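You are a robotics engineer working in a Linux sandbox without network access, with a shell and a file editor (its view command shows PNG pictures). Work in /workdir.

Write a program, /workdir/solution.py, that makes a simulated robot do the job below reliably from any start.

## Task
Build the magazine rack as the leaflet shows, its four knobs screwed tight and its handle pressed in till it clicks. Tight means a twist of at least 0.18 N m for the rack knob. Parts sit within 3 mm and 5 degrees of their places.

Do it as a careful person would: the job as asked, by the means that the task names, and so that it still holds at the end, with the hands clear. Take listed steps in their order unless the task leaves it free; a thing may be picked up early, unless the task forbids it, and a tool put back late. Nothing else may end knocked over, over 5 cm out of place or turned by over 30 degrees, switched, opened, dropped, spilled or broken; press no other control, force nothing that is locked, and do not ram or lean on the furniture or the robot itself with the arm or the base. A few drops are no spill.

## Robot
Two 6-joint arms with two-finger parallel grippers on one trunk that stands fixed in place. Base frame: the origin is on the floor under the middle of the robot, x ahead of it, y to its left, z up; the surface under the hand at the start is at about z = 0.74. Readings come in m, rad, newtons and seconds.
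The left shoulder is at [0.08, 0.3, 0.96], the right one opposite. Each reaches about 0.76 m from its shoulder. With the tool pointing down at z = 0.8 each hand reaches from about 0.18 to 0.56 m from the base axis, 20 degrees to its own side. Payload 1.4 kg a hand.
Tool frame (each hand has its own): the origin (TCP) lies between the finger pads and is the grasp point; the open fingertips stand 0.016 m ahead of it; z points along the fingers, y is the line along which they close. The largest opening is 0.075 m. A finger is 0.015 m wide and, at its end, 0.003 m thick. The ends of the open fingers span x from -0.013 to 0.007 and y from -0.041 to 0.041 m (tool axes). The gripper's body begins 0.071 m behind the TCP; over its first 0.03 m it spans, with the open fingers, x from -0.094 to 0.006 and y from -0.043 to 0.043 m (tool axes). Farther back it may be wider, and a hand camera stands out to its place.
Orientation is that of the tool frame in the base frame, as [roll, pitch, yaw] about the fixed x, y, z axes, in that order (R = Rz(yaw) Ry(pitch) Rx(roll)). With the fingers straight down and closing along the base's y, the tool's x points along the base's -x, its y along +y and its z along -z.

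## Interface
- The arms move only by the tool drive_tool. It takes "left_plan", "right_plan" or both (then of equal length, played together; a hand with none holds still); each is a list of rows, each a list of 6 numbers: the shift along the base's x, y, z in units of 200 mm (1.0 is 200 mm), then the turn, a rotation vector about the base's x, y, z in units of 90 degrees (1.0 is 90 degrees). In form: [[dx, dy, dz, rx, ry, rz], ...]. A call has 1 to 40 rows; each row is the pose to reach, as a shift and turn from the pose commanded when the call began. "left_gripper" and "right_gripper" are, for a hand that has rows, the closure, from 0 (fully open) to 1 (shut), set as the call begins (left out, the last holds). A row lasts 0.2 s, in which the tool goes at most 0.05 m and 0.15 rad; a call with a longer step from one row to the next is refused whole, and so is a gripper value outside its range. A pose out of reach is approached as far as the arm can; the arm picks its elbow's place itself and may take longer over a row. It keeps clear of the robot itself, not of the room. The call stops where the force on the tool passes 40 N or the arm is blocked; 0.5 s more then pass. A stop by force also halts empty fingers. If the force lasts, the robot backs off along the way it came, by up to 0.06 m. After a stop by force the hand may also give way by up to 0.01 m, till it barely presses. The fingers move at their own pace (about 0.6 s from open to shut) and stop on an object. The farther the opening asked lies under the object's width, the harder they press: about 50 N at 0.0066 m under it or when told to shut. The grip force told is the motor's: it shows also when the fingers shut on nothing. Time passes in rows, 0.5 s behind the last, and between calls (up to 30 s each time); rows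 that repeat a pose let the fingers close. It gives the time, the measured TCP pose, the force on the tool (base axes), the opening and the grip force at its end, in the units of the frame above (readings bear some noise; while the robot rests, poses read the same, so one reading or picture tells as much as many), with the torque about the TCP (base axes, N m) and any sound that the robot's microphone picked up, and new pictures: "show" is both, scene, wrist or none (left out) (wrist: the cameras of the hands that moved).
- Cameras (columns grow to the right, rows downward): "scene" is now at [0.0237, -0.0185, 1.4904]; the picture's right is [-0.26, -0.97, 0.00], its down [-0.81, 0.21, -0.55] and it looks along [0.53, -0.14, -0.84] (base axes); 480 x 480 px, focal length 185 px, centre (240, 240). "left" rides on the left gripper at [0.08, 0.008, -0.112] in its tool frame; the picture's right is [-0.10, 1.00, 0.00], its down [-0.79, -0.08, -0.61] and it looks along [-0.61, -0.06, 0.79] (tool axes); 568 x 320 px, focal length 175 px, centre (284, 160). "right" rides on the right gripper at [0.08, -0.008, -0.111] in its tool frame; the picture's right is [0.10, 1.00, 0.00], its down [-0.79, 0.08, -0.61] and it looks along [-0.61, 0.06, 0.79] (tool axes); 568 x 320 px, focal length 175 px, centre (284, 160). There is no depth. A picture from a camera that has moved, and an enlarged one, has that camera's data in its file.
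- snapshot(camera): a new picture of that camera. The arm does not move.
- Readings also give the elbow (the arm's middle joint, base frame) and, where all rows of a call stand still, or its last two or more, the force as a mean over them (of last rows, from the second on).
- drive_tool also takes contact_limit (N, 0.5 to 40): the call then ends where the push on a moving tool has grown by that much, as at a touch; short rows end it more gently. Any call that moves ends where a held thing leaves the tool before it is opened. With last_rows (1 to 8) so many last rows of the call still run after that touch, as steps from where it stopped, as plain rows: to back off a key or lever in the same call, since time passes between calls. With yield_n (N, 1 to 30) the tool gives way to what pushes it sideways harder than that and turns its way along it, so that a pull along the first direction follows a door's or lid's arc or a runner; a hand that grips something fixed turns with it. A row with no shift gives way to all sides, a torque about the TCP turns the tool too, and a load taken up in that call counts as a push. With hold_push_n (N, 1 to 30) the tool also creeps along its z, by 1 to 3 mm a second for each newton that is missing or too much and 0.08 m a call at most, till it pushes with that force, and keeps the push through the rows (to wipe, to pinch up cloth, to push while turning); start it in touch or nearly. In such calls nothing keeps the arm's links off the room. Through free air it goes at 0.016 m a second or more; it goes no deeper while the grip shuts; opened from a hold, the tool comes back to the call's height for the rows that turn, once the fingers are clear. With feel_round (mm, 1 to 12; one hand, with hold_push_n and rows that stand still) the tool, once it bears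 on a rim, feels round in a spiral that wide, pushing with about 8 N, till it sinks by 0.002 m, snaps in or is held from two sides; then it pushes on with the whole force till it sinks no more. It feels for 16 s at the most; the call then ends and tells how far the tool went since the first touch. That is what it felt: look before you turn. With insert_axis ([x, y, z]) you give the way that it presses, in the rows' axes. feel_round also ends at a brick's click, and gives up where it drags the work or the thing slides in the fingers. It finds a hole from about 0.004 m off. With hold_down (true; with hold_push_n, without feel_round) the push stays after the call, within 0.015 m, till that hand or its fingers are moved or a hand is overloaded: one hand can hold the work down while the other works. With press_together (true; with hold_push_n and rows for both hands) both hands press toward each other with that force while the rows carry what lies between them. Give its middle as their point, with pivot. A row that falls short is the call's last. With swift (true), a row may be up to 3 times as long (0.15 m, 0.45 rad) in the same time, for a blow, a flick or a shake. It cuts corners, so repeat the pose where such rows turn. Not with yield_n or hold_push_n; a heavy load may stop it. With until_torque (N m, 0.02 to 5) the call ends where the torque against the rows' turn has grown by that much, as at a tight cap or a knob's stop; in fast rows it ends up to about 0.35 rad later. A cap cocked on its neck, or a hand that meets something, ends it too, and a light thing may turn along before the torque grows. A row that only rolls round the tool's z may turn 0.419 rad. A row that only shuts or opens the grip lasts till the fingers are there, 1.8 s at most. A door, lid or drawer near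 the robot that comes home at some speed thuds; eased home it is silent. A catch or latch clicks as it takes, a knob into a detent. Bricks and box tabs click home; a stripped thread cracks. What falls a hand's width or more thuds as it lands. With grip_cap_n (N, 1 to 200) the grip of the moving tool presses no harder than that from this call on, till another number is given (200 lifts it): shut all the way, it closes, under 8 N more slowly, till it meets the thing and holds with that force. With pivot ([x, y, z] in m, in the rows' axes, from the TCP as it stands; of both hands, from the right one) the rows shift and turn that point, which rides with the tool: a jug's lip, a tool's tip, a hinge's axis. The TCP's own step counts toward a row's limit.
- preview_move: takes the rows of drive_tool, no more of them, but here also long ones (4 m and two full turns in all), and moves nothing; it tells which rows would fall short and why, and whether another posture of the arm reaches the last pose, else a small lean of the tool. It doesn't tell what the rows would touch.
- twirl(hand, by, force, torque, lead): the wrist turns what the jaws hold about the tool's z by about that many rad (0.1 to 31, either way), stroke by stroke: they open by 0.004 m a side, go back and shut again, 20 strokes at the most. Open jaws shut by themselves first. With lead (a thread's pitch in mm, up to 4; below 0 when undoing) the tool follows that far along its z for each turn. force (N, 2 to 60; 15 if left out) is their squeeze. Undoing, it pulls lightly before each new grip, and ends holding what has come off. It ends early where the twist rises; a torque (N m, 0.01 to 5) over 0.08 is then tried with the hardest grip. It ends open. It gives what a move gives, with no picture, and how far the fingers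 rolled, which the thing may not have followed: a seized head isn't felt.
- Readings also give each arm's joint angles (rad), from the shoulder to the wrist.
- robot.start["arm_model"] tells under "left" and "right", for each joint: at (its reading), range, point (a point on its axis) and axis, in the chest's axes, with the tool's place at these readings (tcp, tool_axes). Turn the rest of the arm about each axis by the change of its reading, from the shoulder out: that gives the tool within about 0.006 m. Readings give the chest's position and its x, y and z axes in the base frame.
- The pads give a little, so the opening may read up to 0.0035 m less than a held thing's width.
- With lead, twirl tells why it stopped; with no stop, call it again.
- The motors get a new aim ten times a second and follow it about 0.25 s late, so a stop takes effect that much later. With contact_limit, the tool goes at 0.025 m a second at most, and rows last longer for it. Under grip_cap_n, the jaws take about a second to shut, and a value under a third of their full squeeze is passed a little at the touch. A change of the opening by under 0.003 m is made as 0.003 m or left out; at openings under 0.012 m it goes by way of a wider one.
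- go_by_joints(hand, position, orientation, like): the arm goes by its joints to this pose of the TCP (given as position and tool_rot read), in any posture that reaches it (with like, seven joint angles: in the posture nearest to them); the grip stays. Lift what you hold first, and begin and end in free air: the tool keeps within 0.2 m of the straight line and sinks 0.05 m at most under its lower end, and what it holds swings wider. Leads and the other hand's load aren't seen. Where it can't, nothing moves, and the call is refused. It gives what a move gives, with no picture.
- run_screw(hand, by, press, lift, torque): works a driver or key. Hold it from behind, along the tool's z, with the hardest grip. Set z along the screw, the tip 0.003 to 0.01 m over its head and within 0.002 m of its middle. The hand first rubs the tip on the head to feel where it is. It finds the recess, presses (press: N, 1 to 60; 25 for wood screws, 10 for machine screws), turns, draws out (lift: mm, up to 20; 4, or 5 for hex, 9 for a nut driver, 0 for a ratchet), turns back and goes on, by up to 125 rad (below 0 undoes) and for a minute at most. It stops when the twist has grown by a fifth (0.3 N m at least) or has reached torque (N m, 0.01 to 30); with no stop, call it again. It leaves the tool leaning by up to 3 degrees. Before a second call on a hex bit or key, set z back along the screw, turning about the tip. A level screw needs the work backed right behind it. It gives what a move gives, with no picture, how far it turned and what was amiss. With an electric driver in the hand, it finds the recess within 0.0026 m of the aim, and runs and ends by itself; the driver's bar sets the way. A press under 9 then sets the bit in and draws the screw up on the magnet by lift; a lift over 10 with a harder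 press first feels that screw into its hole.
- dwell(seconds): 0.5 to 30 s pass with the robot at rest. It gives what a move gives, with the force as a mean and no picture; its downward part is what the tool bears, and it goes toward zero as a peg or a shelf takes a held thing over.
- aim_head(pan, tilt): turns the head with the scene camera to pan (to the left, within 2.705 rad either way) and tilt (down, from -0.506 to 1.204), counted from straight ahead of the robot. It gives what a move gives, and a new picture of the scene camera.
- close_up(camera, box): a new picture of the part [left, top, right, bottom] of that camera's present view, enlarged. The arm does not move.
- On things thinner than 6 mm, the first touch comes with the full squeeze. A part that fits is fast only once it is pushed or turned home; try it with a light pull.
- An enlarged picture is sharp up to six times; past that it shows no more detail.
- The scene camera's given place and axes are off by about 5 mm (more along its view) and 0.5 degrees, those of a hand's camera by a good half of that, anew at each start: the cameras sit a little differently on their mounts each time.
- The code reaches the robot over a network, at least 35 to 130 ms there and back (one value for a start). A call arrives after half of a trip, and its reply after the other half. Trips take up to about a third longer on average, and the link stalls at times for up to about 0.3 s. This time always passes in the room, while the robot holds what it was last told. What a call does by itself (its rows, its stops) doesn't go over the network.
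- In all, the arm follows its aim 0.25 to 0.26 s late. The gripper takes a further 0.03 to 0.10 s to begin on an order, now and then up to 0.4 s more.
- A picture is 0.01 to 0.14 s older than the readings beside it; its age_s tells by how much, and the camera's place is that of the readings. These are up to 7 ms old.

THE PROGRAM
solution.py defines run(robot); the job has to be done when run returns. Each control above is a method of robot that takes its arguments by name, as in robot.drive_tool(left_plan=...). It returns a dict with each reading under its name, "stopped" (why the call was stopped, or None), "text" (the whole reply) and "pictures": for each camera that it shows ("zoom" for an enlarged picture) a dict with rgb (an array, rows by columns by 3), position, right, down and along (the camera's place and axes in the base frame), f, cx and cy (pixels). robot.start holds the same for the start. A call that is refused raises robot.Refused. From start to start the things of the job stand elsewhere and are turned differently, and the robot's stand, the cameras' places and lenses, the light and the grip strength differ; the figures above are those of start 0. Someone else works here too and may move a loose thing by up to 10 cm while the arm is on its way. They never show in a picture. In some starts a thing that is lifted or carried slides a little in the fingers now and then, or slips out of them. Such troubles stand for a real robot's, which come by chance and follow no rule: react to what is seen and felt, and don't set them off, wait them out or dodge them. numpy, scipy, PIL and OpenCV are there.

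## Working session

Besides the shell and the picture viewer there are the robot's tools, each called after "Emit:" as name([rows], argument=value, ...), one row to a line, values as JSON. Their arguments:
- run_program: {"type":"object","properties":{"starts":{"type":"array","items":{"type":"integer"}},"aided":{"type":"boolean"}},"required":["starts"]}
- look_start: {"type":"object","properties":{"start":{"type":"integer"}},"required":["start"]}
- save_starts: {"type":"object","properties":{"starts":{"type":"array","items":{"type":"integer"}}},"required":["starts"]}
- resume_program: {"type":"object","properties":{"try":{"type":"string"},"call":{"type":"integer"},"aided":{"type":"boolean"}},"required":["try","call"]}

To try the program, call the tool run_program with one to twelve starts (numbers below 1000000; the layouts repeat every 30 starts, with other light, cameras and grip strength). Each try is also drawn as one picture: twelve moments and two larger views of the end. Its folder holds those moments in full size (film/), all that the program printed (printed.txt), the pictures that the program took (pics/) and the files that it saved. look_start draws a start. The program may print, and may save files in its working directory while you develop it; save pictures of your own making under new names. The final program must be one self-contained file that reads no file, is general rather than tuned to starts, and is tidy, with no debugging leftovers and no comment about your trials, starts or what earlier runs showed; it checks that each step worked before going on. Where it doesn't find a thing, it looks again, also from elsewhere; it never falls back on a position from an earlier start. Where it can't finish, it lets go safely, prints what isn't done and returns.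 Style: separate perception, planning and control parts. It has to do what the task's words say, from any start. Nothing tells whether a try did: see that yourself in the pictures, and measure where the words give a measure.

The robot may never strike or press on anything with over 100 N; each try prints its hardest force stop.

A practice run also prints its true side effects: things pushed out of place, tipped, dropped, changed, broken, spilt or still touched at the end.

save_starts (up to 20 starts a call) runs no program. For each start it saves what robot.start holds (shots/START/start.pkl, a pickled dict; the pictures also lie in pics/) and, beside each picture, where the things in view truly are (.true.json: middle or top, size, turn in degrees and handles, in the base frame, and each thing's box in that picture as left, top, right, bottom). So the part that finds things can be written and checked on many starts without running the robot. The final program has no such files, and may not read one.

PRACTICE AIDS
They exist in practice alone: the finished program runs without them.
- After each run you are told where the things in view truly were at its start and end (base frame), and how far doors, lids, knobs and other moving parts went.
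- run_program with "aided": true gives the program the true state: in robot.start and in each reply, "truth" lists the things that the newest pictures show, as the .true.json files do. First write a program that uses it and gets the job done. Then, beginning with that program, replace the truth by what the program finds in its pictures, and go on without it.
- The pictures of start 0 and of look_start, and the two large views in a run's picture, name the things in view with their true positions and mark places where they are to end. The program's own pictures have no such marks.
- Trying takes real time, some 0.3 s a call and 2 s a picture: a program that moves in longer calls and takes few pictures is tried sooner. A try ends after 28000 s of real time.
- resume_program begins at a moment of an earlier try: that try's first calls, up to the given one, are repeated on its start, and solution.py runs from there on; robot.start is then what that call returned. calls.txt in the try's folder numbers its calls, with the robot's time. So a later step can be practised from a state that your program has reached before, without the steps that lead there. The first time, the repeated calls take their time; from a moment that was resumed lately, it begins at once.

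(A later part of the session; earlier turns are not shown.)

```bash
cd /workdir && cat src/p6_job.py
```

```text
# =============================================================================
# JOB
# =============================================================================

# Where to aim, in units of a part's play, as one try after another fails to go in.
AIMS = [(0, 0)] * 3 + [(1, 0), (-1, 0), (0, 1), (0, -1)]


class Builder:
    ATTEMPTS = 6
    # Twists as read. The least has the 0.18 N m asked for, the wrist's friction and the reading's scatter in it.
    TWIST_LEAST, TWIST_WANTED = 0.33, 0.43

    def __init__(self, robot):
        self.world = World({side: Hand(side, (0.06, y, 0.96)) for side, y in (("left", 0.3), ("right", -0.3))})
        self.hands = list(self.world.hands.values())
        self.eyes = Eyes(robot, self.world)
        self.arms = Arms(robot, self.world, self.eyes.calibrations)
        self.todo = [("clear the view", self.wake), ("find the parts", self.get_bearings),
                     ("place the base", self.bring_base)]
        self.todo += [("set a spindle", self.set_spindle)] * len(SEATS[SPINDLE])
        self.todo += [("set a rail", self.set_rail, seat) for seat in SEATS[RAIL]]
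        for seat in SEATS[KNOB]:
            self.todo += [("screw on a knob", self.screw_knob, seat)]
        self.todo += [("press in the handle", self.set_handle, seat) for seat in SEATS[HANDLE]]
        self.todo += [("check the rack", self.inspect)]

    def build(self):
        """Works through the steps, trying each again after a fresh look if it fails."""
        failures = 0
        while self.todo and failures < self.ATTEMPTS:
            name, step, *arguments = self.todo[0]
            try:
                if failures:
                    self.recover()
                step(*arguments)
            except Trouble as trouble:
                print(f"{name}: {trouble}")
                failures += 1
            else:
                self.finish_step()
                failures = 0

    def finish_step(self):
        self.todo.pop(0)

    # ---- Getting ready, and getting out of trouble

    def wake(self):
        """Lifts the hands out from among the things and draws them aside."""
        arms, (left, right) = self.arms, self.hands
        self.eyes.open({hand.side: arms.reading(hand) for hand in self.hands})
        arms.open(right, 0.03)
        paths = {right: [shift(0, 0.02, 0.04) @ right.tool.pose, shift(-0.02, 0.04, 0.09) @ right.tool.pose],
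                 left: [raised(left.tool.pose, 0.04), shift(-0.02, 0, 0.09) @ left.tool.pose]}
        arms.drive(paths, SLOW)
        arms.drive({hand: [tool_pose(hand.kinematics.foot * (1, 0.9, 1) + (0.19, 0, 0.08), 0, 15 * DEG), rest_pose(hand)]
                    for hand in self.hands}, FAST)

    def get_bearings(self):
        """Finds the things, and learns from them where the cameras and the hands truly are."""
        self.eyes.survey()
        if not self.world.known(self.world.base):
            raise Trouble("the base is not to be seen")
        self.eyes.level_scene_camera()
        for hand in self.hands:
            heading = hand.kinematics.heading_to(self.world.base.place)
            place = hand.kinematics.foot + (0.29 * np.cos(heading), 0.29 * np.sin(heading), 0.05)
            self.arms.travel(hand, tool_pose(place, heading, 10 * DEG), MAX_OPENING)
            self.eyes.measure_mount(hand)
            self.eyes.look(hand)
            self.park(hand)

    def park(self, *hands):
        for hand in hands:
            if norm(hand.tool.place - rest_pose(hand)[:3, 3]) > 0.03:
                self.arms.travel(hand, rest_pose(hand))

    def withdraw(self, hand):
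        """Lets go of what is not a load, and rises."""
        if norm(hand.tool.place - rest_pose(hand)[:3, 3]) > 0.03:
            if hand.load is None and hand.opening < 0.028:
                self.arms.open(hand, hand.opening + 0.014)
            self.arms.move(hand, above(hand, hand.tool.pose, np.clip(1.08 - hand.tool.place[2], 0, 0.06)))

    def recover(self):
        for hand in self.hands:
            self.withdraw(hand)
        self.park(*[hand for hand in self.hands if hand.load is None])
        self.eyes.survey()

    # ---- Taking and placing

    def reach_round(self, hand, body, pose, opening, rise):
        """Brings the open fingers down round a part."""
        arms, grip = self.arms, inverse(body.pose) @ pose
        arms.open(hand, opening)
        arms.travel(hand, above(hand, pose, rise))
        self.eyes.watch(hand, body)
        arms.settle(hand, above(hand, body.pose @ grip, rise), 2.5 * MM)
        arms.move(hand, raised(body.pose @ grip, 5 * MM), rests=1)
        self.eyes.watch(hand, body)
        arms.settle(hand, body.pose @ grip, 1.5 * MM)

    def fetch(self, parts, seats, stroke=0):
        """Takes and lifts one of the parts, unless one is held already; returns the hand."""
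        for hand in self.hands:
            if hand.load is not None:
                return hand
        hand, part, pose = plan_fetch(self.world, parts, seats, stroke)
        handling, grip = HANDLING[part.shape], inverse(part.pose) @ pose
        self.park(*[other for other in self.hands if other is not hand])
        self.reach_round(hand, part, pose, handling.opening, handling.rise)
        self.arms.shut(hand)
        if abs(hand.opening - handling.width + MM) > 3 * MM:
            raise Trouble(f"the fingers missed the {part.name}")
        beside = to_twist(inverse(hand.tool.pose) @ part.pose @ grip) * (1, 0, 1, 0, 1, 0)
        part.put(hand.tool.pose @ from_twist(beside) @ inverse(grip), hand.tool)
        hand.load = part
        self.arms.move(hand, raised(hand.tool.pose, handling.rise))
        return hand

    def touch_down(self, hand, spot):
        """Lowers the load till it stands at a spot, which tells how deep it lies in the fingers."""
        load = hand.load
        self.arms.travel(hand, holding(hand, spot, 0.02))
        self.eyes.look(hand)
        self.arms.feel(hand, holding(hand, spot, -7 * MM), 15)
        self.eyes.look(hand)
        LOG('   touch', TW(difference(spot, load.pose)))
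        load.put(raised(load.pose, spot[2, 3] - load.place[2]), hand.tool)

    def release(self, hand, pose, parent=None):
        load, hand.load = hand.load, None
        load.put(pose, parent)
        self.arms.open(hand, HANDLING[load.shape].opening)
        return load

    def lower_in(self, hand, pose):
        """Lines the load up over its pose on the base and lowers it till it is seen to have gone in."""
        arms, base, load = self.arms, self.world.base, hand.load
        handling, seat = HANDLING[load.shape], inverse(base.pose) @ pose

        def offsets(aim):
            self.eyes.sight(hand, base.pose @ seat)
            LOG('   offsets', 1000 * peg_offsets(load, base.pose @ aim).ravel(), round(lean_of(load.pose) / DEG, 1)); CHECK(self, [load, base])
            return peg_offsets(load, base.pose @ aim)

        arms.travel(hand, holding(hand, pose, handling.depth + 0.014))
        self.eyes.sight(hand, pose, looseness=1.5)
        for aside in AIMS:
            aim = shift(*np.multiply(aside, handling.play)) @ seat
            for _ in range(3):
                arms.line_up(hand, base.pose @ aim, handling.depth + 4 * MM)
                if norm(offsets(aim)[:, :2]).max() < handling.play:
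                    break
            for push in handling.pushes:
                arms.feel(hand, holding(hand, base.pose @ aim, push), 15)
                height = offsets(seat)[:, 2].max()
                if height < handling.home:
                    return base.pose @ seat
                if height > handling.depth - 2.5 * MM:
                    break
                aim = seat
            arms.move(hand, raised(hand.tool.pose, handling.depth + 8 * MM - peg_offsets(load, pose)[:, 2].min()))
        raise Trouble(f"the {load.name} does not go in")

    def mount(self, parts, seats):
        """Fetches one of the parts and lowers it onto one of the base's seats; returns the hand and the pose."""
        hand = self.fetch(parts, [self.world.base.pose @ seat for seat in seats])
        return hand, self.lower_in(hand, plan_leave(self.world, hand, [self.world.base.pose @ seat for seat in seats]))

    def leave(self, hand, pose):
        """Lets go of a part on the base and rises clear of it."""
        part = self.release(hand, pose, self.world.base)
        self.arms.move(hand, raised(hand.tool.pose, HANDLING[part.shape].rise))
        self.eyes.look(hand, {part: freedom((0.3 * MM, 0.3 * MM, 3 * MM), (DEG, DEG, 0))}, [self.eyes.extent(part)])
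        CHECK(self, [part, self.world.base])
        part.put(pose, self.world.base)

    # ---- Step 1: the base

    def bring_base(self):
        """Slides the base to where both hands reach it, and sets the knobs where they can be taken later."""
        world = self.world
        for _ in range(3):
            way = plan_base_way(world)
            if span(difference(world.base.pose, way[-1])) < 0.02:
                break
            self.move_knobs([knob for knob in world.waiting(KNOB) if in_the_way(world, knob, way)], way)
            self.drag_base(way)
        if yaw_of(world.base.pose) < 0:
            world.base.put(world.base.pose @ turn(z=np.pi))
        self.move_knobs([knob for knob in world.waiting(KNOB)
                         if not handy(world, knob.pose, finished_beads(world, world.base.pose, [knob]))], [world.base.pose])

    def move_knobs(self, knobs, way):
        for knob in knobs:
            try:
                self.move_knob([knob], free_spots(self.world, knob, way))
            except NoPlan:
                continue

    def move_knob(self, knobs, spots, parent=None):
        hand = self.fetch(knobs, spots)
        spot = plan_leave(self.world, hand, spots)
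        self.touch_down(hand, spot)
        knob = self.release(hand, shift(*hand.load.place), parent)
        self.arms.move(hand, raised(hand.tool.pose, HANDLING[KNOB].rise))
        self.eyes.watch(hand, knob)

    def drag_base(self, way):
        """Takes a post in each hand and draws the base along the way, as far as they reach."""
        arms, base = self.arms, self.world.base
        grips, count = plan_drag(self.world, way)
        self.park(*self.hands)
        for hand, grip in grips.items():
            self.reach_round(hand, base, base.pose @ grip, POST_OPENING, POST_RISE)
        for hand in grips:
            arms.shut(hand, 30)
        if any(abs(hand.opening - POST_WIDTH) > 3 * MM for hand in grips):
            raise Trouble("the fingers missed a post")
        poses = [raised(pose, 4 * MM) for pose in [base.pose] + way[:count]] + [way[count - 1]]
        arms.drive({hand: [pose @ grip for pose in poses] for hand, grip in grips.items()}, SLOW, rests=1)
        base.put(min(way, key=lambda pose: sum(norm(hand.tool.place - (pose @ grip)[:3, 3]) for hand, grip in grips.items())))
        for hand in grips:
            arms.open(hand, POST_OPENING)
        arms.drive({hand: [above(hand, hand.tool.pose, POST_RISE)] for hand in grips}, SLOW)
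        self.park(*self.hands)
        if not self.eyes.locate(base, 6 * MM, 2.5 * DEG):
            raise Trouble("the base did not come along")
        self.eyes.survey()

    # ---- Steps 2 and 3: the spindles and the rails

    def set_spindle(self):
        world = self.world
        free = [seat for seat in SEATS[SPINDLE] if world.seated(SPINDLE, seat) is None]
        spindles = sorted(world.waiting(SPINDLE), key=lambda spindle: norm(spindle.place - world.base.place))
        if free:
            self.leave(*self.mount(spindles, free[:1]))

    def set_rail(self, seat):
        if self.world.seated(RAIL, seat) is None:
            self.leave(*self.mount(self.world.waiting(RAIL), [seat]))

    # ---- Step 4: the knobs

    def screw_knob(self, seat):
        if self.world.seated(KNOB, seat) is None:
            self.start_knob(seat)
        knob = self.world.seated(KNOB, seat)
        hand, stroke = plan_strokes(self.world, knob)
        for other in self.hands:
            if other is not hand:
                self.withdraw(other)
                self.park(other)
        if norm(hand.tool.place - knob.place) > 0.03:
            self.reach_round(hand, knob, knob.pose @ stroke[0], HANDLING[KNOB].opening, HANDLING[KNOB].rise)
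        self.run_down(hand, knob, stroke)
        self.tighten(hand, knob, stroke)
        self.arms.move(hand, above(hand, hand.tool.pose, HANDLING[KNOB].rise))

    def start_knob(self, seat):
        """Sets a knob on its stud and turns it, pressing, till the thread has taken it."""
        world, base = self.world, self.world.base
        try:
            hand = self.fetch(world.waiting(KNOB), [base.pose @ seat], FIRST_STROKE)
        except NoPlan:
            on_rails = [base.pose @ shift(share * seat[0, 3], y, RAIL_TOP) for share in (0.5, 0.25, 0) for y in (ROW_Y, -ROW_Y)]
            self.move_knob(world.waiting(KNOB), on_rails, base)
            hand = self.fetch(world.waiting(KNOB), [base.pose @ seat], FIRST_STROKE)
        pose = plan_leave(world, hand, [base.pose @ seat], FIRST_STROKE)
        self.touch_down(hand, shift(*base.pose[:3, 0] * -0.025 * np.sign(seat[0, 3])) @ pose)
        pose = self.lower_in(hand, pose)
        self.arms.move(hand, *[holding(hand, pose @ inverse(like), 2 * MM) for like in HANDLING[KNOB].likes[:FIRST_STROKE + 1]],
                       pace=FAST, pressing=True)
        self.release(hand, raised(pose, 5.5 * MM), base)

    def swing_back(self, hand, knob, stroke):
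        """Takes the open fingers back to the start of the stroke; returns how high the knob stands over the rail."""
        base = self.world.base
        poses = [knob.pose @ grip for grip in stroke]
        here = np.argmin([span(difference(hand.tool.pose, pose)) for pose in poses])
        if span(difference(hand.tool.pose, poses[here])) > 0.02:
            self.arms.move(hand, poses[here], pace=FAST)
        self.arms.swing(hand, poses[here::-1], 0.038)
        fit = self.eyes.look(hand, {base: sliding(base, 2 * MM, 0.7 * DEG), knob: freedom((0, 0, MM))})
        if fit.share([knob]) < 0.3:
            raise Trouble("the knob is not on its stud")
        LOG('   height', round((knob.local[2, 3] - RAIL_TOP) * 1000, 1), 'centre', TW(difference(knob.pose @ stroke[0], hand.tool.pose))); CHECK(self, [knob])
        return knob.local[2, 3] - RAIL_TOP

    def run_down(self, hand, knob, stroke):
        """Spins a knob down to the rail with a light grip, which slips once it is there."""
        for _ in range(200 // len(stroke)):
            if self.swing_back(hand, knob, stroke) < 0.8 * MM:
                return
            self.arms.swing(hand, [knob.pose @ grip for grip in stroke], 0, grip_cap_n=12)
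        if self.swing_back(hand, knob, stroke) > 2.5 * MM:
            raise Trouble("the knob does not run down")

    def tighten(self, hand, knob, stroke):
        """Turns a knob slowly with the full grip till the twist that is felt at rest is enough."""
        arms = self.arms
        sweep = -wrap(yaw_of(stroke[-1] @ inverse(stroke[0])))
        for _ in range(6):
            arms.shut(hand)
            poses = [knob.pose @ turn(z=-angle) @ stroke[0] for angle in np.arange(0, sweep, 2.5 * DEG)]
            arms.drive({hand: poses}, 1.5 * SLOW, rests=3, until_torque=0.15)
            here = np.argmin([span(difference(hand.tool.pose, pose)) for pose in poses])
            peak = 0.0
            for pose in poses[here + 1:][:20]:
                arms.move(hand, pose, pace=FAST, rests=3)
                peak = max(peak, arms.twist_felt(hand))
                if peak >= self.TWIST_WANTED:
                    break
            arms.open(hand, HANDLING[KNOB].opening)
            LOG('   peak', peak)
            if peak >= self.TWIST_LEAST:
                knob.local[2, 3] = RAIL_TOP
                return
            self.swing_back(hand, knob, stroke)
        raise Trouble("the knob does not come tight")

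    # ---- Step 5: the handle

    def set_handle(self, seat):
        arms = self.arms
        if self.world.seated(HANDLE, seat) is not None:
            return
        arms.sounds.clear()
        hand, pose = self.mount(self.world.waiting(HANDLE), [seat])
        for depth, push in ((8 * MM, 20), (14 * MM, 30), (20 * MM, 38)):
            arms.feel(hand, holding(hand, pose, -depth), push)
            if any("snap" in sound or "click" in sound for sound in arms.sounds):
                arms.move(hand, holding(hand, pose))
                self.leave(hand, pose)
                return
        raise Trouble("the handle does not click")

    def inspect(self):
        self.park(*self.hands)


def run(robot):
    Builder(robot).build()
```

```bash
cd /workdir && cat src/p2_fit.py
```

```text
# =============================================================================
# PERCEPTION
# =============================================================================

# Colours as log(R/G), log(B/G) and log(G), less those of the table top, scaled by their usual spread.
COLOUR_SCALE = np.array([1 / 0.05, 1 / 0.08, 1 / 0.4], np.float32)
COLOURS = COLOUR_SCALE * np.array([
    (0.00, 0.00, 0.0),  # GREEN
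    (0.42, -0.02, -0.4),  # WALNUT
    (0.31, -0.12, 0.3),  # BEECH
    (0.31, -0.55, -0.1),  # BRASS
    (0.04, 0.22, -0.15),  # BLUE
    (0.15, 0.17, -0.6),  # BLACK
    (0.53, -0.12, -1.7),  # HOLE
    (0.15, 0.17, 0.5),  # WHITE
    (0.15, 0.17, 0.0),  # UNKNOWN
], np.float32)


def colour_features(rgb):
    logs = np.log(rgb + np.float32(6))
    return np.stack([logs[..., 0] - logs[..., 1], logs[..., 2] - logs[..., 1], logs[..., 1]], -1) * COLOUR_SCALE


def table_colour(rgb):
    """The commonest green of a picture."""
    features = colour_features(rgb[::4, ::4]).reshape(-1, 3)
    red, blue = (features[:, :2] / COLOUR_SCALE[:2]).T
    greenness = np.minimum(-red, -blue)
    greens = features[greenness >= min(0.65 * np.percentile(greenness, 97), greenness.max())]
    return np.median(greens, 0)


def pick(image, pixels):
    """The image at an array (n, m, 2) of fractional pixels."""
    return cv2.remap(image, pixels.astype(np.float32), None, cv2.INTER_LINEAR, borderMode=cv2.BORDER_REPLICATE)


def camera_pose(picture):
    """Where the robot believes the camera of a picture to be."""
    u, _, vt = np.linalg.svd(np.array([picture["right"], picture["down"], picture["along"]]).T)
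    pose = shift(*picture["position"])
    pose[:3, :3] = u @ vt
    return pose


class View:
    """A picture and the camera frame that took it."""

    def __init__(self, picture, camera):
        self.camera = camera
        self.rgb = cv2.GaussianBlur(np.asarray(picture["rgb"], np.float32), (0, 0), 0.7)
        self.focal = picture["f"]
        self.centre = np.array([picture["cx"], picture["cy"]]) - 0.5
        self.size = np.array(self.rgb.shape[1::-1])
        self.balance = table_colour(self.rgb)

    def features(self, rgb):
        return colour_features(rgb) - self.balance

    def project(self, points):
        """Pixels and depths of points in the base frame."""
        local = apply(inverse(self.camera.pose), points)
        return local[..., :2] / np.maximum(local[..., 2:], 1e-3) * self.focal + self.centre, local[..., 2]

    def rays(self, pixels):
        """Base frame directions of unit depth through pixels."""
        return np.c_[(pixels - self.centre) / self.focal, np.ones(len(pixels))] @ self.camera.pose[:3, :3].T

    def shows(self, pixels, border=4):
        return ((pixels > border) & (pixels < self.size - 1 - border)).all(-1)

    def flow(self, points):
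        """Pixels moved for each metre that points move: (n, 2, 3)."""
        pixels, depth = self.project(points)
        axes = self.camera.pose[:3, :3].T
        return (self.focal * axes[:2] - (pixels - self.centre)[:, :, None] * axes[2]) / depth[:, None, None]

    def cast(self, pixels, bodies):
        """The depth and material that the model puts at each pixel."""
        depth, material = np.full(len(pixels), np.inf), np.full(len(pixels), UNKNOWN)
        rays = np.c_[(pixels - self.centre) / self.focal, np.ones(len(pixels))]
        for body in bodies:
            seen_from = inverse(body.pose) @ self.camera.pose
            eye, axes = seen_from[:3, 3], seen_from[:3, :3]
            for solid in body.shape.solids:
                corners = (solid.corners - eye) @ axes
                flat = corners[:, :2] / np.maximum(corners[:, 2:], 1e-6)
                near = np.flatnonzero(((rays[:, :2] >= flat.min(0)) & (rays[:, :2] <= flat.max(0))).all(1)
                                      | (corners[:, 2].min() < 0 < corners[:, 2].max()))
                if len(near):
                    hit = solid.depths(eye, rays[near] @ axes.T)
                    first = hit < depth[near]
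                    depth[near[first]], material[near[first]] = hit[first], solid.material
        return depth, material


class Outline:
    """Points along the edges that some bodies should show in a view, with the colour step across each."""

    SPACING = 5.0

    def __init__(self, view, bodies, scenery):
        self.view, self.bodies = view, bodies
        rows = [np.zeros((0, 8))]
        for number, body in enumerate(bodies):
            pose = body.pose
            eye = apply(inverse(pose), view.camera.place)
            for solid in body.shape.solids:
                local, steps = solid.outline(eye)
                inward = unit(solid.middle - local) * 1e-4
                (pixels, ahead, inside), depth = view.project(apply(pose, [local, local + steps, local + inward]))
                length = norm(ahead - pixels) * (view.shows(pixels) & (depth[0] > 0.03))
                spacing = np.clip(length.sum() / 24, self.SPACING / 2.5, 2 * self.SPACING)
                chosen = np.diff(np.r_[0, np.cumsum(length) // spacing]) > 0
                normal = unit(ahead - pixels)[:, ::-1] * (1, -1)
                normal *= np.sign(((pixels - inside) * normal).sum(1))[:, None]
                rows.append(np.c_[local, normal, depth[0], np.tile((number, solid.material), (len(local), 1))][chosen])
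        rows = np.vstack(rows)
        self.local, self.normal, self.owner = rows[:, :3], rows[:, 3:5], rows[:, 6].astype(int)
        depth, own = rows[:, 5], rows[:, 7].astype(int)
        pixels = view.project(self.points())[0]
        found, material = view.cast(np.vstack([pixels - self.normal, pixels + 2.5 * self.normal]), scenery)
        (inner_depth, outer_depth), (inner, outer) = np.split(found, 2), np.split(material, 2)
        slack = 3 * MM + 8 * depth / view.focal
        keep = (inner == own) & (outer != own) & (np.minimum(inner_depth, outer_depth) > depth - slack)
        self.local, self.normal, self.owner = self.local[keep], self.normal[keep], self.owner[keep]
        self.inner, self.outer = own[keep], outer[keep]
        self.matched = np.zeros(len(self.owner), bool)

    def points(self):
        points = np.zeros_like(self.local)
        for number, body in enumerate(self.bodies):
            points[self.owner == number] = apply(body.pose, self.local[self.owner == number])
        return points

    def motion(self, freedoms):
        """Pixels of the points, and their motion (n, 2, k) for each free parameter."""
        points = self.points()
        flow, columns = self.view.flow(points), []
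        for frame, spread in freedoms.items():
            sign = np.array([int(body.rides_on(frame)) - self.view.camera.rides_on(frame) for body in self.bodies])
            axes = frame.pose[:3, :3]
            twist = np.concatenate([flow @ axes, np.cross((points - frame.place)[:, None], flow) @ axes], 2)
            columns.append(twist @ spread * sign[self.owner, None, None])
        return self.view.project(points)[0], np.concatenate(columns, 2)

    def contrast(self, inside, outside, chosen=slice(None)):
        """Colour steps (trials, n, 3) as a share of the expected ones; before an unknown ground any step counts."""
        own = COLOURS[self.inner[chosen]]
        step = own - COLOURS[self.outer[chosen]]
        known = np.einsum("tnc,nc->tn", inside - outside, step / (step ** 2).sum(1, keepdims=True))
        return np.where(self.outer[chosen] == UNKNOWN, (norm(outside - own) - norm(inside - own)) / 3, known)

    def agreement(self, features, pixels, reach, chosen):
        """How well each trial set of pixels (trials, n, 2) lies on the expected edges."""
        offset = self.normal[chosen] * reach
        shares = self.contrast(pick(features, pixels - offset), pick(features, pixels + offset), chosen)
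        return np.clip(shares, -0.3, 0.8).sum(1)

    def search(self, pixels, reach):
        """The distance along each normal to the picture's edge, and whether there is one."""
        ticks = np.arange(-2 * np.ceil(reach) - 7, 2 * np.ceil(reach) + 8) / 2
        rgb = pick(self.view.rgb, pixels[:, None] + self.normal[:, None] * ticks[:, None])
        features = self.view.features(rgb).transpose(1, 0, 2)
        hue_error = norm(features[:-8, :, :2] - COLOURS[self.inner, :2])
        plausible = hue_error < np.where(np.isin(self.inner, (BRASS, HOLE)), 7.0, 3.5)
        score = (self.contrast(features[:-8], features[8:]) * plausible).T
        ticks, rows = ticks[4:-4], np.arange(len(pixels))
        slope = norm(rgb[:, 2:-6] - rgb[:, 6:-2])
        best = (np.minimum(score, 1.2) * np.sqrt(slope) * np.exp(-0.3 * (ticks / reach) ** 2)).argmax(1)
        peak = (slope * (abs(np.arange(len(ticks)) - best[:, None]) <= 2)).argmax(1).clip(1, len(ticks) - 2)
        before, at, after = (slope[rows, peak + k] for k in (-1, 0, 1))
        offset = ticks[peak] + 0.25 * np.clip((before - after) / np.minimum(before - 2 * at + after, -1e-6), -2, 2)
        return offset, (score[rows, best] > 0.3) & (at > 3) & (abs(offset) <= reach)


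def freedom(shifts=0.0, turns=0.0):
    """How far a frame may be off, as standard deviations along and about its own axes."""
    spread = np.diag(np.r_[np.broadcast_to(shifts, 3), np.broadcast_to(turns, 3)])
    return spread[:, spread.any(0)]


def carried_over(spread, pose):
    """The spread of a frame, as that of another which has the given pose in it."""
    axes = pose[:3, :3].T
    return np.vstack([axes @ (spread[:3] + np.cross(spread[3:].T, pose[:3, 3]).T), axes @ spread[3:]])


def sliding(body, shifts, turns):
    """The freedom of a body to slide and spin on a level surface."""
    return carried_over(freedom((shifts, shifts, 0), (0, 0, turns)), shift(*-body.place) @ body.pose)


class Fit:
    """Moves the free frames, each within its spread, till the outlines of the bodies lie on the pictures' edges."""

    EDGE_NOISE = 1.0

    def __init__(self, views, bodies, scenery, freedoms):
        self.views, self.bodies, self.scenery, self.freedoms = views, bodies, scenery, freedoms
        self.origins = {frame: frame.local for frame in freedoms}
        ends = np.cumsum([spread.shape[1] for spread in freedoms.values()])
        self.slots = {frame: slice(end - freedoms[frame].shape[1], end) for frame, end in zip(freedoms, ends)}
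        self.values, self.covariance = np.zeros(ends[-1]), np.eye(ends[-1])
        self.random = np.random.default_rng(0)
        self._trace()
        for frame in freedoms:
            self._seek(frame)
        for reaches in ((5, 4), (3, 2.5, 2, 2)):
            self._trace()
            for reach in reaches:
                self._refine(reach)

    def _trace(self):
        outlines = [Outline(view, self.bodies, self.scenery) for view in self.views]
        self.outlines = [outline for outline in outlines if len(outline.owner)]

    def _set(self, values):
        self.values = values
        for frame, spread in self.freedoms.items():
            frame.local = self.origins[frame] @ from_twist(spread @ values[self.slots[frame]])

    def _seek(self, frame):
        """Random search for one frame, from blurred pictures to sharp ones."""
        later = list(self.freedoms)[list(self.freedoms).index(frame) + 1:]
        parts = []
        for outline in self.outlines:
            pixels, motion = outline.motion({frame: self.freedoms[frame]})
            chosen = np.flatnonzero(motion.any((1, 2)))
            if len(chosen) > 5 and not any(outline.view.camera.rides_on(other) for other in later):
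                chosen = chosen[::len(chosen) // 200 + 1]
                parts.append((outline, chosen, pixels[chosen], motion[chosen], outline.view.features(outline.view.rgb)))
        count = self.freedoms[frame].shape[1]
        mean, scatter = np.zeros(count), 1.3 * np.eye(count)
        for _ in range(9 if parts else 0):
            trials = mean + self.random.normal(size=(400, count)) @ scatter.T
            scores, widest = -0.5 * (trials ** 2).sum(1), 0
            for outline, chosen, pixels, motion, features in parts:
                spread = np.sqrt(((motion @ scatter) ** 2).sum((1, 2)).mean() / 2)
                blur, widest = np.clip(0.4 * spread, 1, 8), max(widest, spread)
                moved = pixels + (motion @ trials.T).transpose(2, 0, 1)
                scores += outline.agreement(cv2.GaussianBlur(features, (0, 0), blur), moved, 1 + blur, chosen)
            best = trials[np.argsort(-scores)[:30]]
            mean = best[:15].mean(0)
            scatter = np.linalg.cholesky((best - mean).T @ (best - mean) / len(best) + 0.05 * scatter @ scatter.T)
            if widest < 2.5:
                break
        values = self.values.copy()
        values[self.slots[frame]] = mean
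        self._set(values)

    def _refine(self, reach):
        """One robust least squares step toward the edges within reach."""
        slopes, offsets = [np.zeros((0, len(self.values)))], [np.zeros(0)]
        for outline in self.outlines:
            pixels, motion = outline.motion(self.freedoms)
            offset, found = outline.search(pixels, reach)
            outline.matched = found & (abs(offset) < 1.5)
            slopes.append(np.einsum("nc,nck->nk", outline.normal, motion)[found])
            offsets.append(offset[found])
        slopes, offsets, step = np.vstack(slopes), np.concatenate(offsets), np.zeros(len(self.values))
        for scale in (reach, reach / 2, reach / 3, reach / 4):
            weighted = slopes.T / (1 + ((offsets - slopes @ step) / scale) ** 2) / self.EDGE_NOISE ** 2
            self.covariance = np.linalg.inv(weighted @ slopes + np.eye(len(step)))
            step = self.covariance @ (weighted @ offsets - self.values)
        self._set(self.values + step)

    def undo(self):
        self._set(np.zeros_like(self.values))

    def result(self, frame):
        """The twist by which a frame was moved, and its covariance."""
        spread, slot = self.freedoms[frame], self.slots[frame]
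        return spread @ self.values[slot], spread @ self.covariance[slot, slot] @ spread.T

    def counts(self, bodies=None, view=None):
        """How many outline points were found in the pictures, and how many were expected."""
        numbers = [k for k, body in enumerate(self.bodies) if bodies is None or body in bodies]
        marks = [o.matched[np.isin(o.owner, numbers)] for o in self.outlines if view in (None, o.view)]
        return sum(int(m.sum()) for m in marks), sum(len(m) for m in marks)

    def share(self, bodies=None, view=None):
        found, expected = self.counts(bodies, view)
        return found / max(expected, 12)
```

```bash
cd /workdir && cat src/p3_map.py
```

```text
def footprint(pose, size, margin=0.0):
    return apply(pose, np.array([(1, 1, 0), (-1, 1, 0), (-1, -1, 0), (1, -1, 0)]) * (np.array(size) / 2 + margin))


class TopView:
    """Scene pictures laid out on a level plane, each cell marked by its colour."""

    CELL = 2 * MM
    CORNER = np.array([0.16, -0.84])
    CELLS = (480, 840)

    def __init__(self, views, height):
        self.eye, self.z = views[0].camera.place, TABLE_Z + height
        self.places = self.CORNER + np.stack(np.meshgrid(*map(np.arange, self.CELLS), indexing="ij"), -1) * self.CELL
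        points = np.dstack([self.places, np.full(self.CELLS, self.z)])
        features, inset = np.tile(COLOURS[UNKNOWN], (*self.CELLS, 1)), np.zeros(self.CELLS)
        for view in views:
            pixels = view.project(points)[0]
            inside = np.minimum(pixels, view.size - 1 - pixels).min(-1)
            better = inside > inset
            features[better], inset[better] = view.features(pick(view.rgb, pixels))[better], inside[better]
        red, blue, bright = (features / COLOUR_SCALE).transpose(2, 0, 1)
        self.green = (abs(red) < 0.08) & (abs(blue) < 0.11)
        self.brass = (blue < -0.27) & (red > 0.1)
        self.wood = (red > 0.22) & (red - blue > 0.17) & ~self.brass
        self.blue = (red < 0.105) & (blue - red > 0.1)
        self.white = (red > 0.08) & (abs(red - blue + 0.02) < 0.1) & (bright > -0.1)

    def blobs(self, mask, thinnest):
        """The places of each connected patch, largest first."""
        disc = cv2.getStructuringElement(cv2.MORPH_ELLIPSE, (int(thinnest / self.CELL) | 1,) * 2)
        count, numbers = cv2.connectedComponents(cv2.morphologyEx(mask.astype(np.uint8), cv2.MORPH_OPEN, disc))
        return sorted((self.places[numbers == k] for k in range(1, count)), key=len, reverse=True)

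    def hidden_by(self, corner_sets, margin=0.0):
        """The cells that lie behind convex sets of points, as seen from the camera."""
        mask = np.zeros(self.CELLS, np.uint8)
        for corners in corner_sets:
            rays = corners - self.eye
            flat = self.eye[:2] + rays[:, :2] * (self.z - self.eye[2]) / np.minimum(rays[:, 2:], -0.05)
            cells = ((flat - self.CORNER) / self.CELL).round().astype(np.int32)
            cv2.fillConvexPoly(mask, cv2.convexHull(np.ascontiguousarray(cells[:, ::-1])), 1)
        return cv2.dilate(mask, np.ones((2 * int(margin / self.CELL) + 1,) * 2)) > 0

    def explained_by(self, bodies, margin=3 * MM):
        return self.hidden_by([apply(b.pose, solid.corners) for b in bodies for solid in b.shape.solids], margin)

    def rectangles(self, mask, size, count):
        """The poses at which a rectangle covers most of the mask, best first."""
        half = int(np.hypot(*size[:2]) / 2 / self.CELL) + 8
        x, y = np.mgrid[-half:half + 1, -half:half + 1] * self.CELL
        best, yaws = np.zeros(self.CELLS, np.float32), np.zeros(self.CELLS)
        for yaw in np.arange(-90, 90, 2 if size[0] > size[1] else 180) * DEG:
            beyond = np.maximum(abs(x * np.cos(yaw) + y * np.sin(yaw)) - size[0] / 2,
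                                abs(y * np.cos(yaw) - x * np.sin(yaw)) - size[1] / 2) - 2 * MM
            kernel = np.where(beyond < 0, 1.0, -0.4 * (beyond < 8 * MM)) / (beyond < 0).sum()
            score = cv2.filter2D(mask.astype(np.float32), -1, kernel.astype(np.float32), borderType=cv2.BORDER_CONSTANT)
            yaws[score > best] = yaw
            best = np.maximum(best, score)
        poses = []
        while len(poses) < count and best.max() > 0.12:
            cell = np.unravel_index(best.argmax(), self.CELLS)
            poses.append(on_table(*self.places[cell], yaws[cell]))
            best[self.hidden_by([footprint(poses[-1], size, 8 * MM) + UP * (self.z - TABLE_Z)])] = 0
        return poses


def find_table(top):
    """The pose and shape of the green table top, or None."""
    patches = [blob for blob in top.blobs(top.green, 14 * MM) if len(blob) > 500]
    if not patches:
        return None
    (x, y), (length, width), angle = cv2.minAreaRect((np.vstack(patches) / MM).astype(np.float32))
    size = (length * MM, width * MM, 0.0)
    cloth = block((-size[0] / 2, -size[1] / 2, -MM), (size[0] / 2, size[1] / 2, 0), GREEN)
    return on_table(x * MM, y * MM, angle * DEG), Shape([cloth], size=size)


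def find_leaflet(top, table):
    """The pose and shape of the leaflet, a card that leans back from the middle of its foot, or None."""
    patches = top.blobs(top.white & top.hidden_by([footprint(table.pose, table.shape.size, -0.02)]), 6 * MM)
    patches = [patch for patch in patches if len(patch) > 1500 and patch[:, 0].mean() > table.place[0]]
    if not patches:
        return None
    paper = patches[0]

    def in_frame(yaw):
        return paper @ turn(z=yaw)[:2, :2]

    yaw = min(np.arange(-30, 30) * DEG, key=lambda a: np.ptp(np.percentile(in_frame(a)[:, 0], (0.2, 8))))
    flat = in_frame(yaw)
    foot = flat[flat[:, 0] < np.percentile(flat[:, 0], 0.2) + 0.03]
    half, back, height = np.ptp(foot[:, 1]) / 2, 0.135, 0.265
    corners = [(x + t, y, z) for x, z in ((0, 0), (back, height)) for y in (-half, half) for t in (0, 3 * MM)]
    beads = [beads_along((0.012, y, 0), (back + 0.012, y, height), 0.015)[::2] for y in np.linspace(-half, half, 20)]
    pose = turn(z=yaw) @ shift(foot[:, 0].min(), foot[:, 1].min() + half, TABLE_Z)
    return pose, Shape([Solid(corners, UNKNOWN)], beads)


class Calibration:
    """Kalman filter for how far a tool truly lies from its reading.

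    The state has the joints' zero errors, a shift of the whole arm, a shift and a turn
    of the tool, and the joints' play, which is forgotten as they move.
    """

    LASTING = np.r_[np.array([1.0, 1.0, 1.0, 1.5, 1.5, 2.0]) * DEG, [8 * MM] * 3, [4 * MM] * 3, [1.5 * DEG] * 3]
    PLAY = np.array([0.25, 0.25, 0.25, 0.5, 0.5, 0.5]) * DEG
    MEMORY = 0.5

    def __init__(self, kinematics):
        self.kinematics = kinematics
        self.state = np.zeros(21)
        self.covariance = np.diag(np.r_[self.LASTING, self.PLAY] ** 2)
        self.joints = None

    def _model(self, pose):
        jacobian = self.kinematics.jacobian(self.kinematics.joints(pose))
        return np.hstack([jacobian, np.vstack([pose[:3, :3].T, np.zeros((3, 3))]), np.eye(6), jacobian])

    def true_pose(self, reading):
        return reading @ from_twist(self._model(reading) @ self.state)

    def reading_for(self, pose):
        reading = pose
        for _ in range(2):
            reading = pose @ inverse(from_twist(self._model(reading) @ self.state))
        return reading

    def spread(self, reading):
        """The doubt about the tool's pose, grown by the way it has come since the last look."""
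        joints = self.kinematics.joints(reading)
        way = np.inf if self.joints is None else norm(joints - self.joints) + 0.1
        kept = np.r_[np.ones(15), np.full(6, np.exp(-way / self.MEMORY))]
        self.joints = joints
        self.state = self.state * kept
        self.covariance = self.covariance * np.outer(kept, kept) + np.diag(np.r_[np.zeros(15), self.PLAY ** 2] * (1 - kept ** 2))
        model = self._model(reading)
        return np.linalg.cholesky(model @ self.covariance @ model.T + 1e-10 * np.eye(6))

    def learn(self, reading, twist, covariance):
        """Takes over a fit that started from the present estimate and its spread."""
        model = self._model(reading)
        before = model @ self.covariance @ model.T + 1e-10 * np.eye(6)
        gain = self.covariance @ model.T @ np.linalg.inv(before)
        self.state = self.state + gain @ twist
        self.covariance = self.covariance - gain @ (before - covariance) @ gain.T


class Eyes:
    """Takes the pictures and keeps the world up to date with them."""

    HEAD_TILT = 1.05
    MAX_ZOOM = 6
    GOOD_SHARE = 0.55

    def __init__(self, robot, world):
        self.robot, self.world = robot, world
        self.scene = Body("scene")
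        self.frames = {}
        self.mounts = {}
        self.calibrations = {side: Calibration(hand.kinematics) for side, hand in world.hands.items()}

    def open(self, readings):
        """Turns the head to the table and notes each camera's whole view and place."""
        picture = self.robot.aim_head(pan=0.0, tilt=self.HEAD_TILT)["pictures"]["scene"]
        self.scene.local = camera_pose(picture)
        self.frames["scene"] = View(picture, self.scene)
        for side, hand in self.world.hands.items():
            picture = self.robot.start["pictures"][side]
            hand.camera.local = self.mounts[side] = inverse(readings[side]) @ camera_pose(picture)
            self.frames[side] = View(picture, hand.camera)

    def _picture(self, camera, points):
        """A picture of one camera, enlarged as far as it still shows the points."""
        frame = self.frames[camera.name]
        if points is not None:
            pixels = frame.project(points)[0].clip(0, frame.size)
            share = max((np.ptp(pixels, axis=0) / frame.size).max() + 0.03, 1 / self.MAX_ZOOM)
            if share < 0.9:
                size = np.ceil(frame.size * share)
                corner = np.clip((pixels.min(0) + pixels.max(0) - size) / 2, 0, frame.size - size).round()
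                box = [int(v) for v in (*corner, *(corner + size))]
                return self.robot.close_up(camera=camera.name, box=box)["pictures"]["zoom"]
        return self.robot.snapshot(camera=camera.name)["pictures"][camera.name]

    def view(self, camera, points=None):
        return View(self._picture(camera, points), camera)

    def extent(self, body):
        return np.vstack([apply(b.pose, solid.corners) for b in self.world.things(body) for solid in b.shape.solids])

    def fit(self, views, freedoms, bodies=None):
        return Fit(views, bodies or self.world.things(), self.world.scenery(), freedoms)

    # ---- The whole table

    def survey(self):
        """Checks that each loose thing is where it was, and seeks those that are not."""
        world = self.world
        views = [self.view(self.scene, footprint(on_table(0.55, y), (0.7, 0.66, 0))) for y in (0.32, -0.36)]
        if not world.known(world.table):
            self._find_furniture(TopView(views, 0))
        loose = [body for body in world.things() if body.parent is None]
        if loose:
            fit = self.fit(views, {body: sliding(body, 1.5 * MM, 0.5 * DEG) for body in loose})
            shifted = [body for body in loose if norm(fit.result(body)[0][:3]) > 2 * MM]
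            fit.undo()
            for body in loose:
                found, expected = fit.counts(world.things(body))
                if (body in shifted or found < 0.7 * expected) and not self.locate(body, 6 * MM, 3 * DEG):
                    world.lose(body)
        top = TopView(views, 0.012) if world.missing else None
        for body in [body for body in world.kit if body in world.missing]:
            self._seek(body, top)

    def _find_furniture(self, top):
        for body, find in ((self.world.table, find_table), (self.world.leaflet, lambda t: find_leaflet(t, self.world.table))):
            found = find(top)
            if found is None:
                break
            body.local, body.shape = found
            if body in self.world.missing:
                self.world.missing.remove(body)
        if not self.world.known(self.world.table):
            raise Trouble("the table is not to be seen")

    def _seek(self, body, top):
        world = self.world
        colour = {TRAY: top.blue, STAND: top.blue, KNOB: top.brass}.get(body.shape, top.wood)
        others = world.things() + [world.leaflet] * world.known(world.leaflet)
        mask = colour & top.hidden_by([footprint(world.table.pose, world.table.shape.size, -4 * MM)])
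        for pose in top.rectangles(mask & ~top.explained_by(others), body.shape.size, 3):
            body.put(pose)
            world.missing.remove(body)
            if self.locate(body, 6 * MM, 2.5 * DEG):
                return
            world.missing.append(body)

    def locate(self, body, shifts=2 * MM, turns=1 * DEG):
        """Places one loose thing exactly, in an enlarged scene picture; tells whether it is there."""
        fit = self.fit([self.view(self.scene, self.extent(body))], {body: sliding(body, shifts, turns)},
                       self.world.things(body))
        if fit.share() < 0.45:
            fit.undo()
        return fit.share() >= 0.45

    def level_scene_camera(self):
        """Corrects the scene camera's height and lean by the things that stand on the table."""
        world = self.world
        loose = [body for body in world.things() if body.parent is None]
        groups = ([world.base], [world.tray], [world.stand], world.rails, world.knobs)
        views = [self.view(self.scene, np.vstack([self.extent(b) for b in group if b in loose]))
                 for group in groups if set(group) & set(loose)]
        leaning = carried_over(freedom((0, 0, 8 * MM), (0.6 * DEG, 0.6 * DEG, 0)), shift(*-world.base.place) @ self.scene.pose)
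        self.fit(views, {self.scene: leaning, **{body: sliding(body, 3 * MM, 1 * DEG) for body in loose}})

    # ---- The hands

    def measure_mount(self, hand):
        """Finds where a hand's camera sits from the look of its own open fingers."""
        tips = apply(hand.tool.pose, [(x, y, z) for x, z in ((0.01, 0.03), (-0.02, -0.03)) for y in (-0.06, 0.06)])
        fit = Fit([self.view(hand.camera, tips)], hand.fingers, hand.bodies(), {hand.camera: freedom(3 * MM, 0.3 * DEG)})
        if fit.share() < self.GOOD_SHARE:
            fit.undo()
        return fit.share() >= self.GOOD_SHARE

    def look(self, hand, freedoms=None, scene=(), detail=None):
        """Finds a hand's true pose in its camera's picture, along with other free frames.

        Each set of points in scene adds an enlarged scene picture, detail one of the hand's camera.
        """
        calibration = self.calibrations[hand.side]
        views = [self.view(self.scene, points) for points in scene]
        if detail is not None:
            views.append(self.view(hand.camera, detail))
        picture = self._picture(hand.camera, None)
        views.append(View(picture, hand.camera))
        reading = camera_pose(picture) @ inverse(self.mounts[hand.side])
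        spread = calibration.spread(reading)
        hand.set(calibration.true_pose(reading), hand.opening)
        fit = self.fit(views, {hand.tool: spread, **(freedoms or {})})
        standing = [body for body in self.world.things() if not body.rides_on(hand.tool)]
        found, expected = fit.counts(standing, views[-1])
        if found < 0.4 * expected - 4:
            fit.undo()
            raise Trouble(f"the {hand.side} hand's camera does not show what it should")
        calibration.learn(reading, *fit.result(hand.tool))
        return fit

    def watch(self, hand, body):
        """Finds the hand's pose beside a part that it is about to take."""
        root = body.root
        freedoms = {root: sliding(root, 1 * MM, 0.5 * DEG)}
        if body.shape is KNOB:
            freedoms[body] = sliding(body, 2 * MM, 0)
        if self.look(hand, freedoms, [self.extent(root)]).share([body]) < 0.4:
            raise Trouble(f"the {body.name} is no longer where it was")

    def sight(self, hand, seat, looseness=1.0):
        """Measures a hand's load and its seat on the base in the same pictures."""
        load, base = hand.load, self.world.base
        length, width, height = load.shape.size
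        lowest = TABLE_Z + (0.03 if load.shape is RAIL else RAIL_TOP if load.shape is KNOB else 0)
        flat = footprint(seat, (length, width, 0), np.array([0.02, 0.02, 0]))[:, :2]
        points = np.array([(x, y, z) for x, y in flat for z in (lowest, self.extent(load)[:, 2].max())])
        for scale in (looseness, 4):
            slip = carried_over(scale * freedom((1.5 * MM, 0.5 * MM, 1.5 * MM), (0.5 * DEG, 2 * DEG, 0.5 * DEG)), load.local)
            if load.shape is KNOB:
                slip = sliding(load, scale * 1.2 * MM, 0)
            fit = self.look(hand, {base: sliding(base, scale * 0.7 * MM, scale * 0.2 * DEG), load: slip}, [points], points)
            if fit.share([load]) > 0.45:
                return
        raise Trouble(f"the {load.name} does not lie in the fingers as it should")
```

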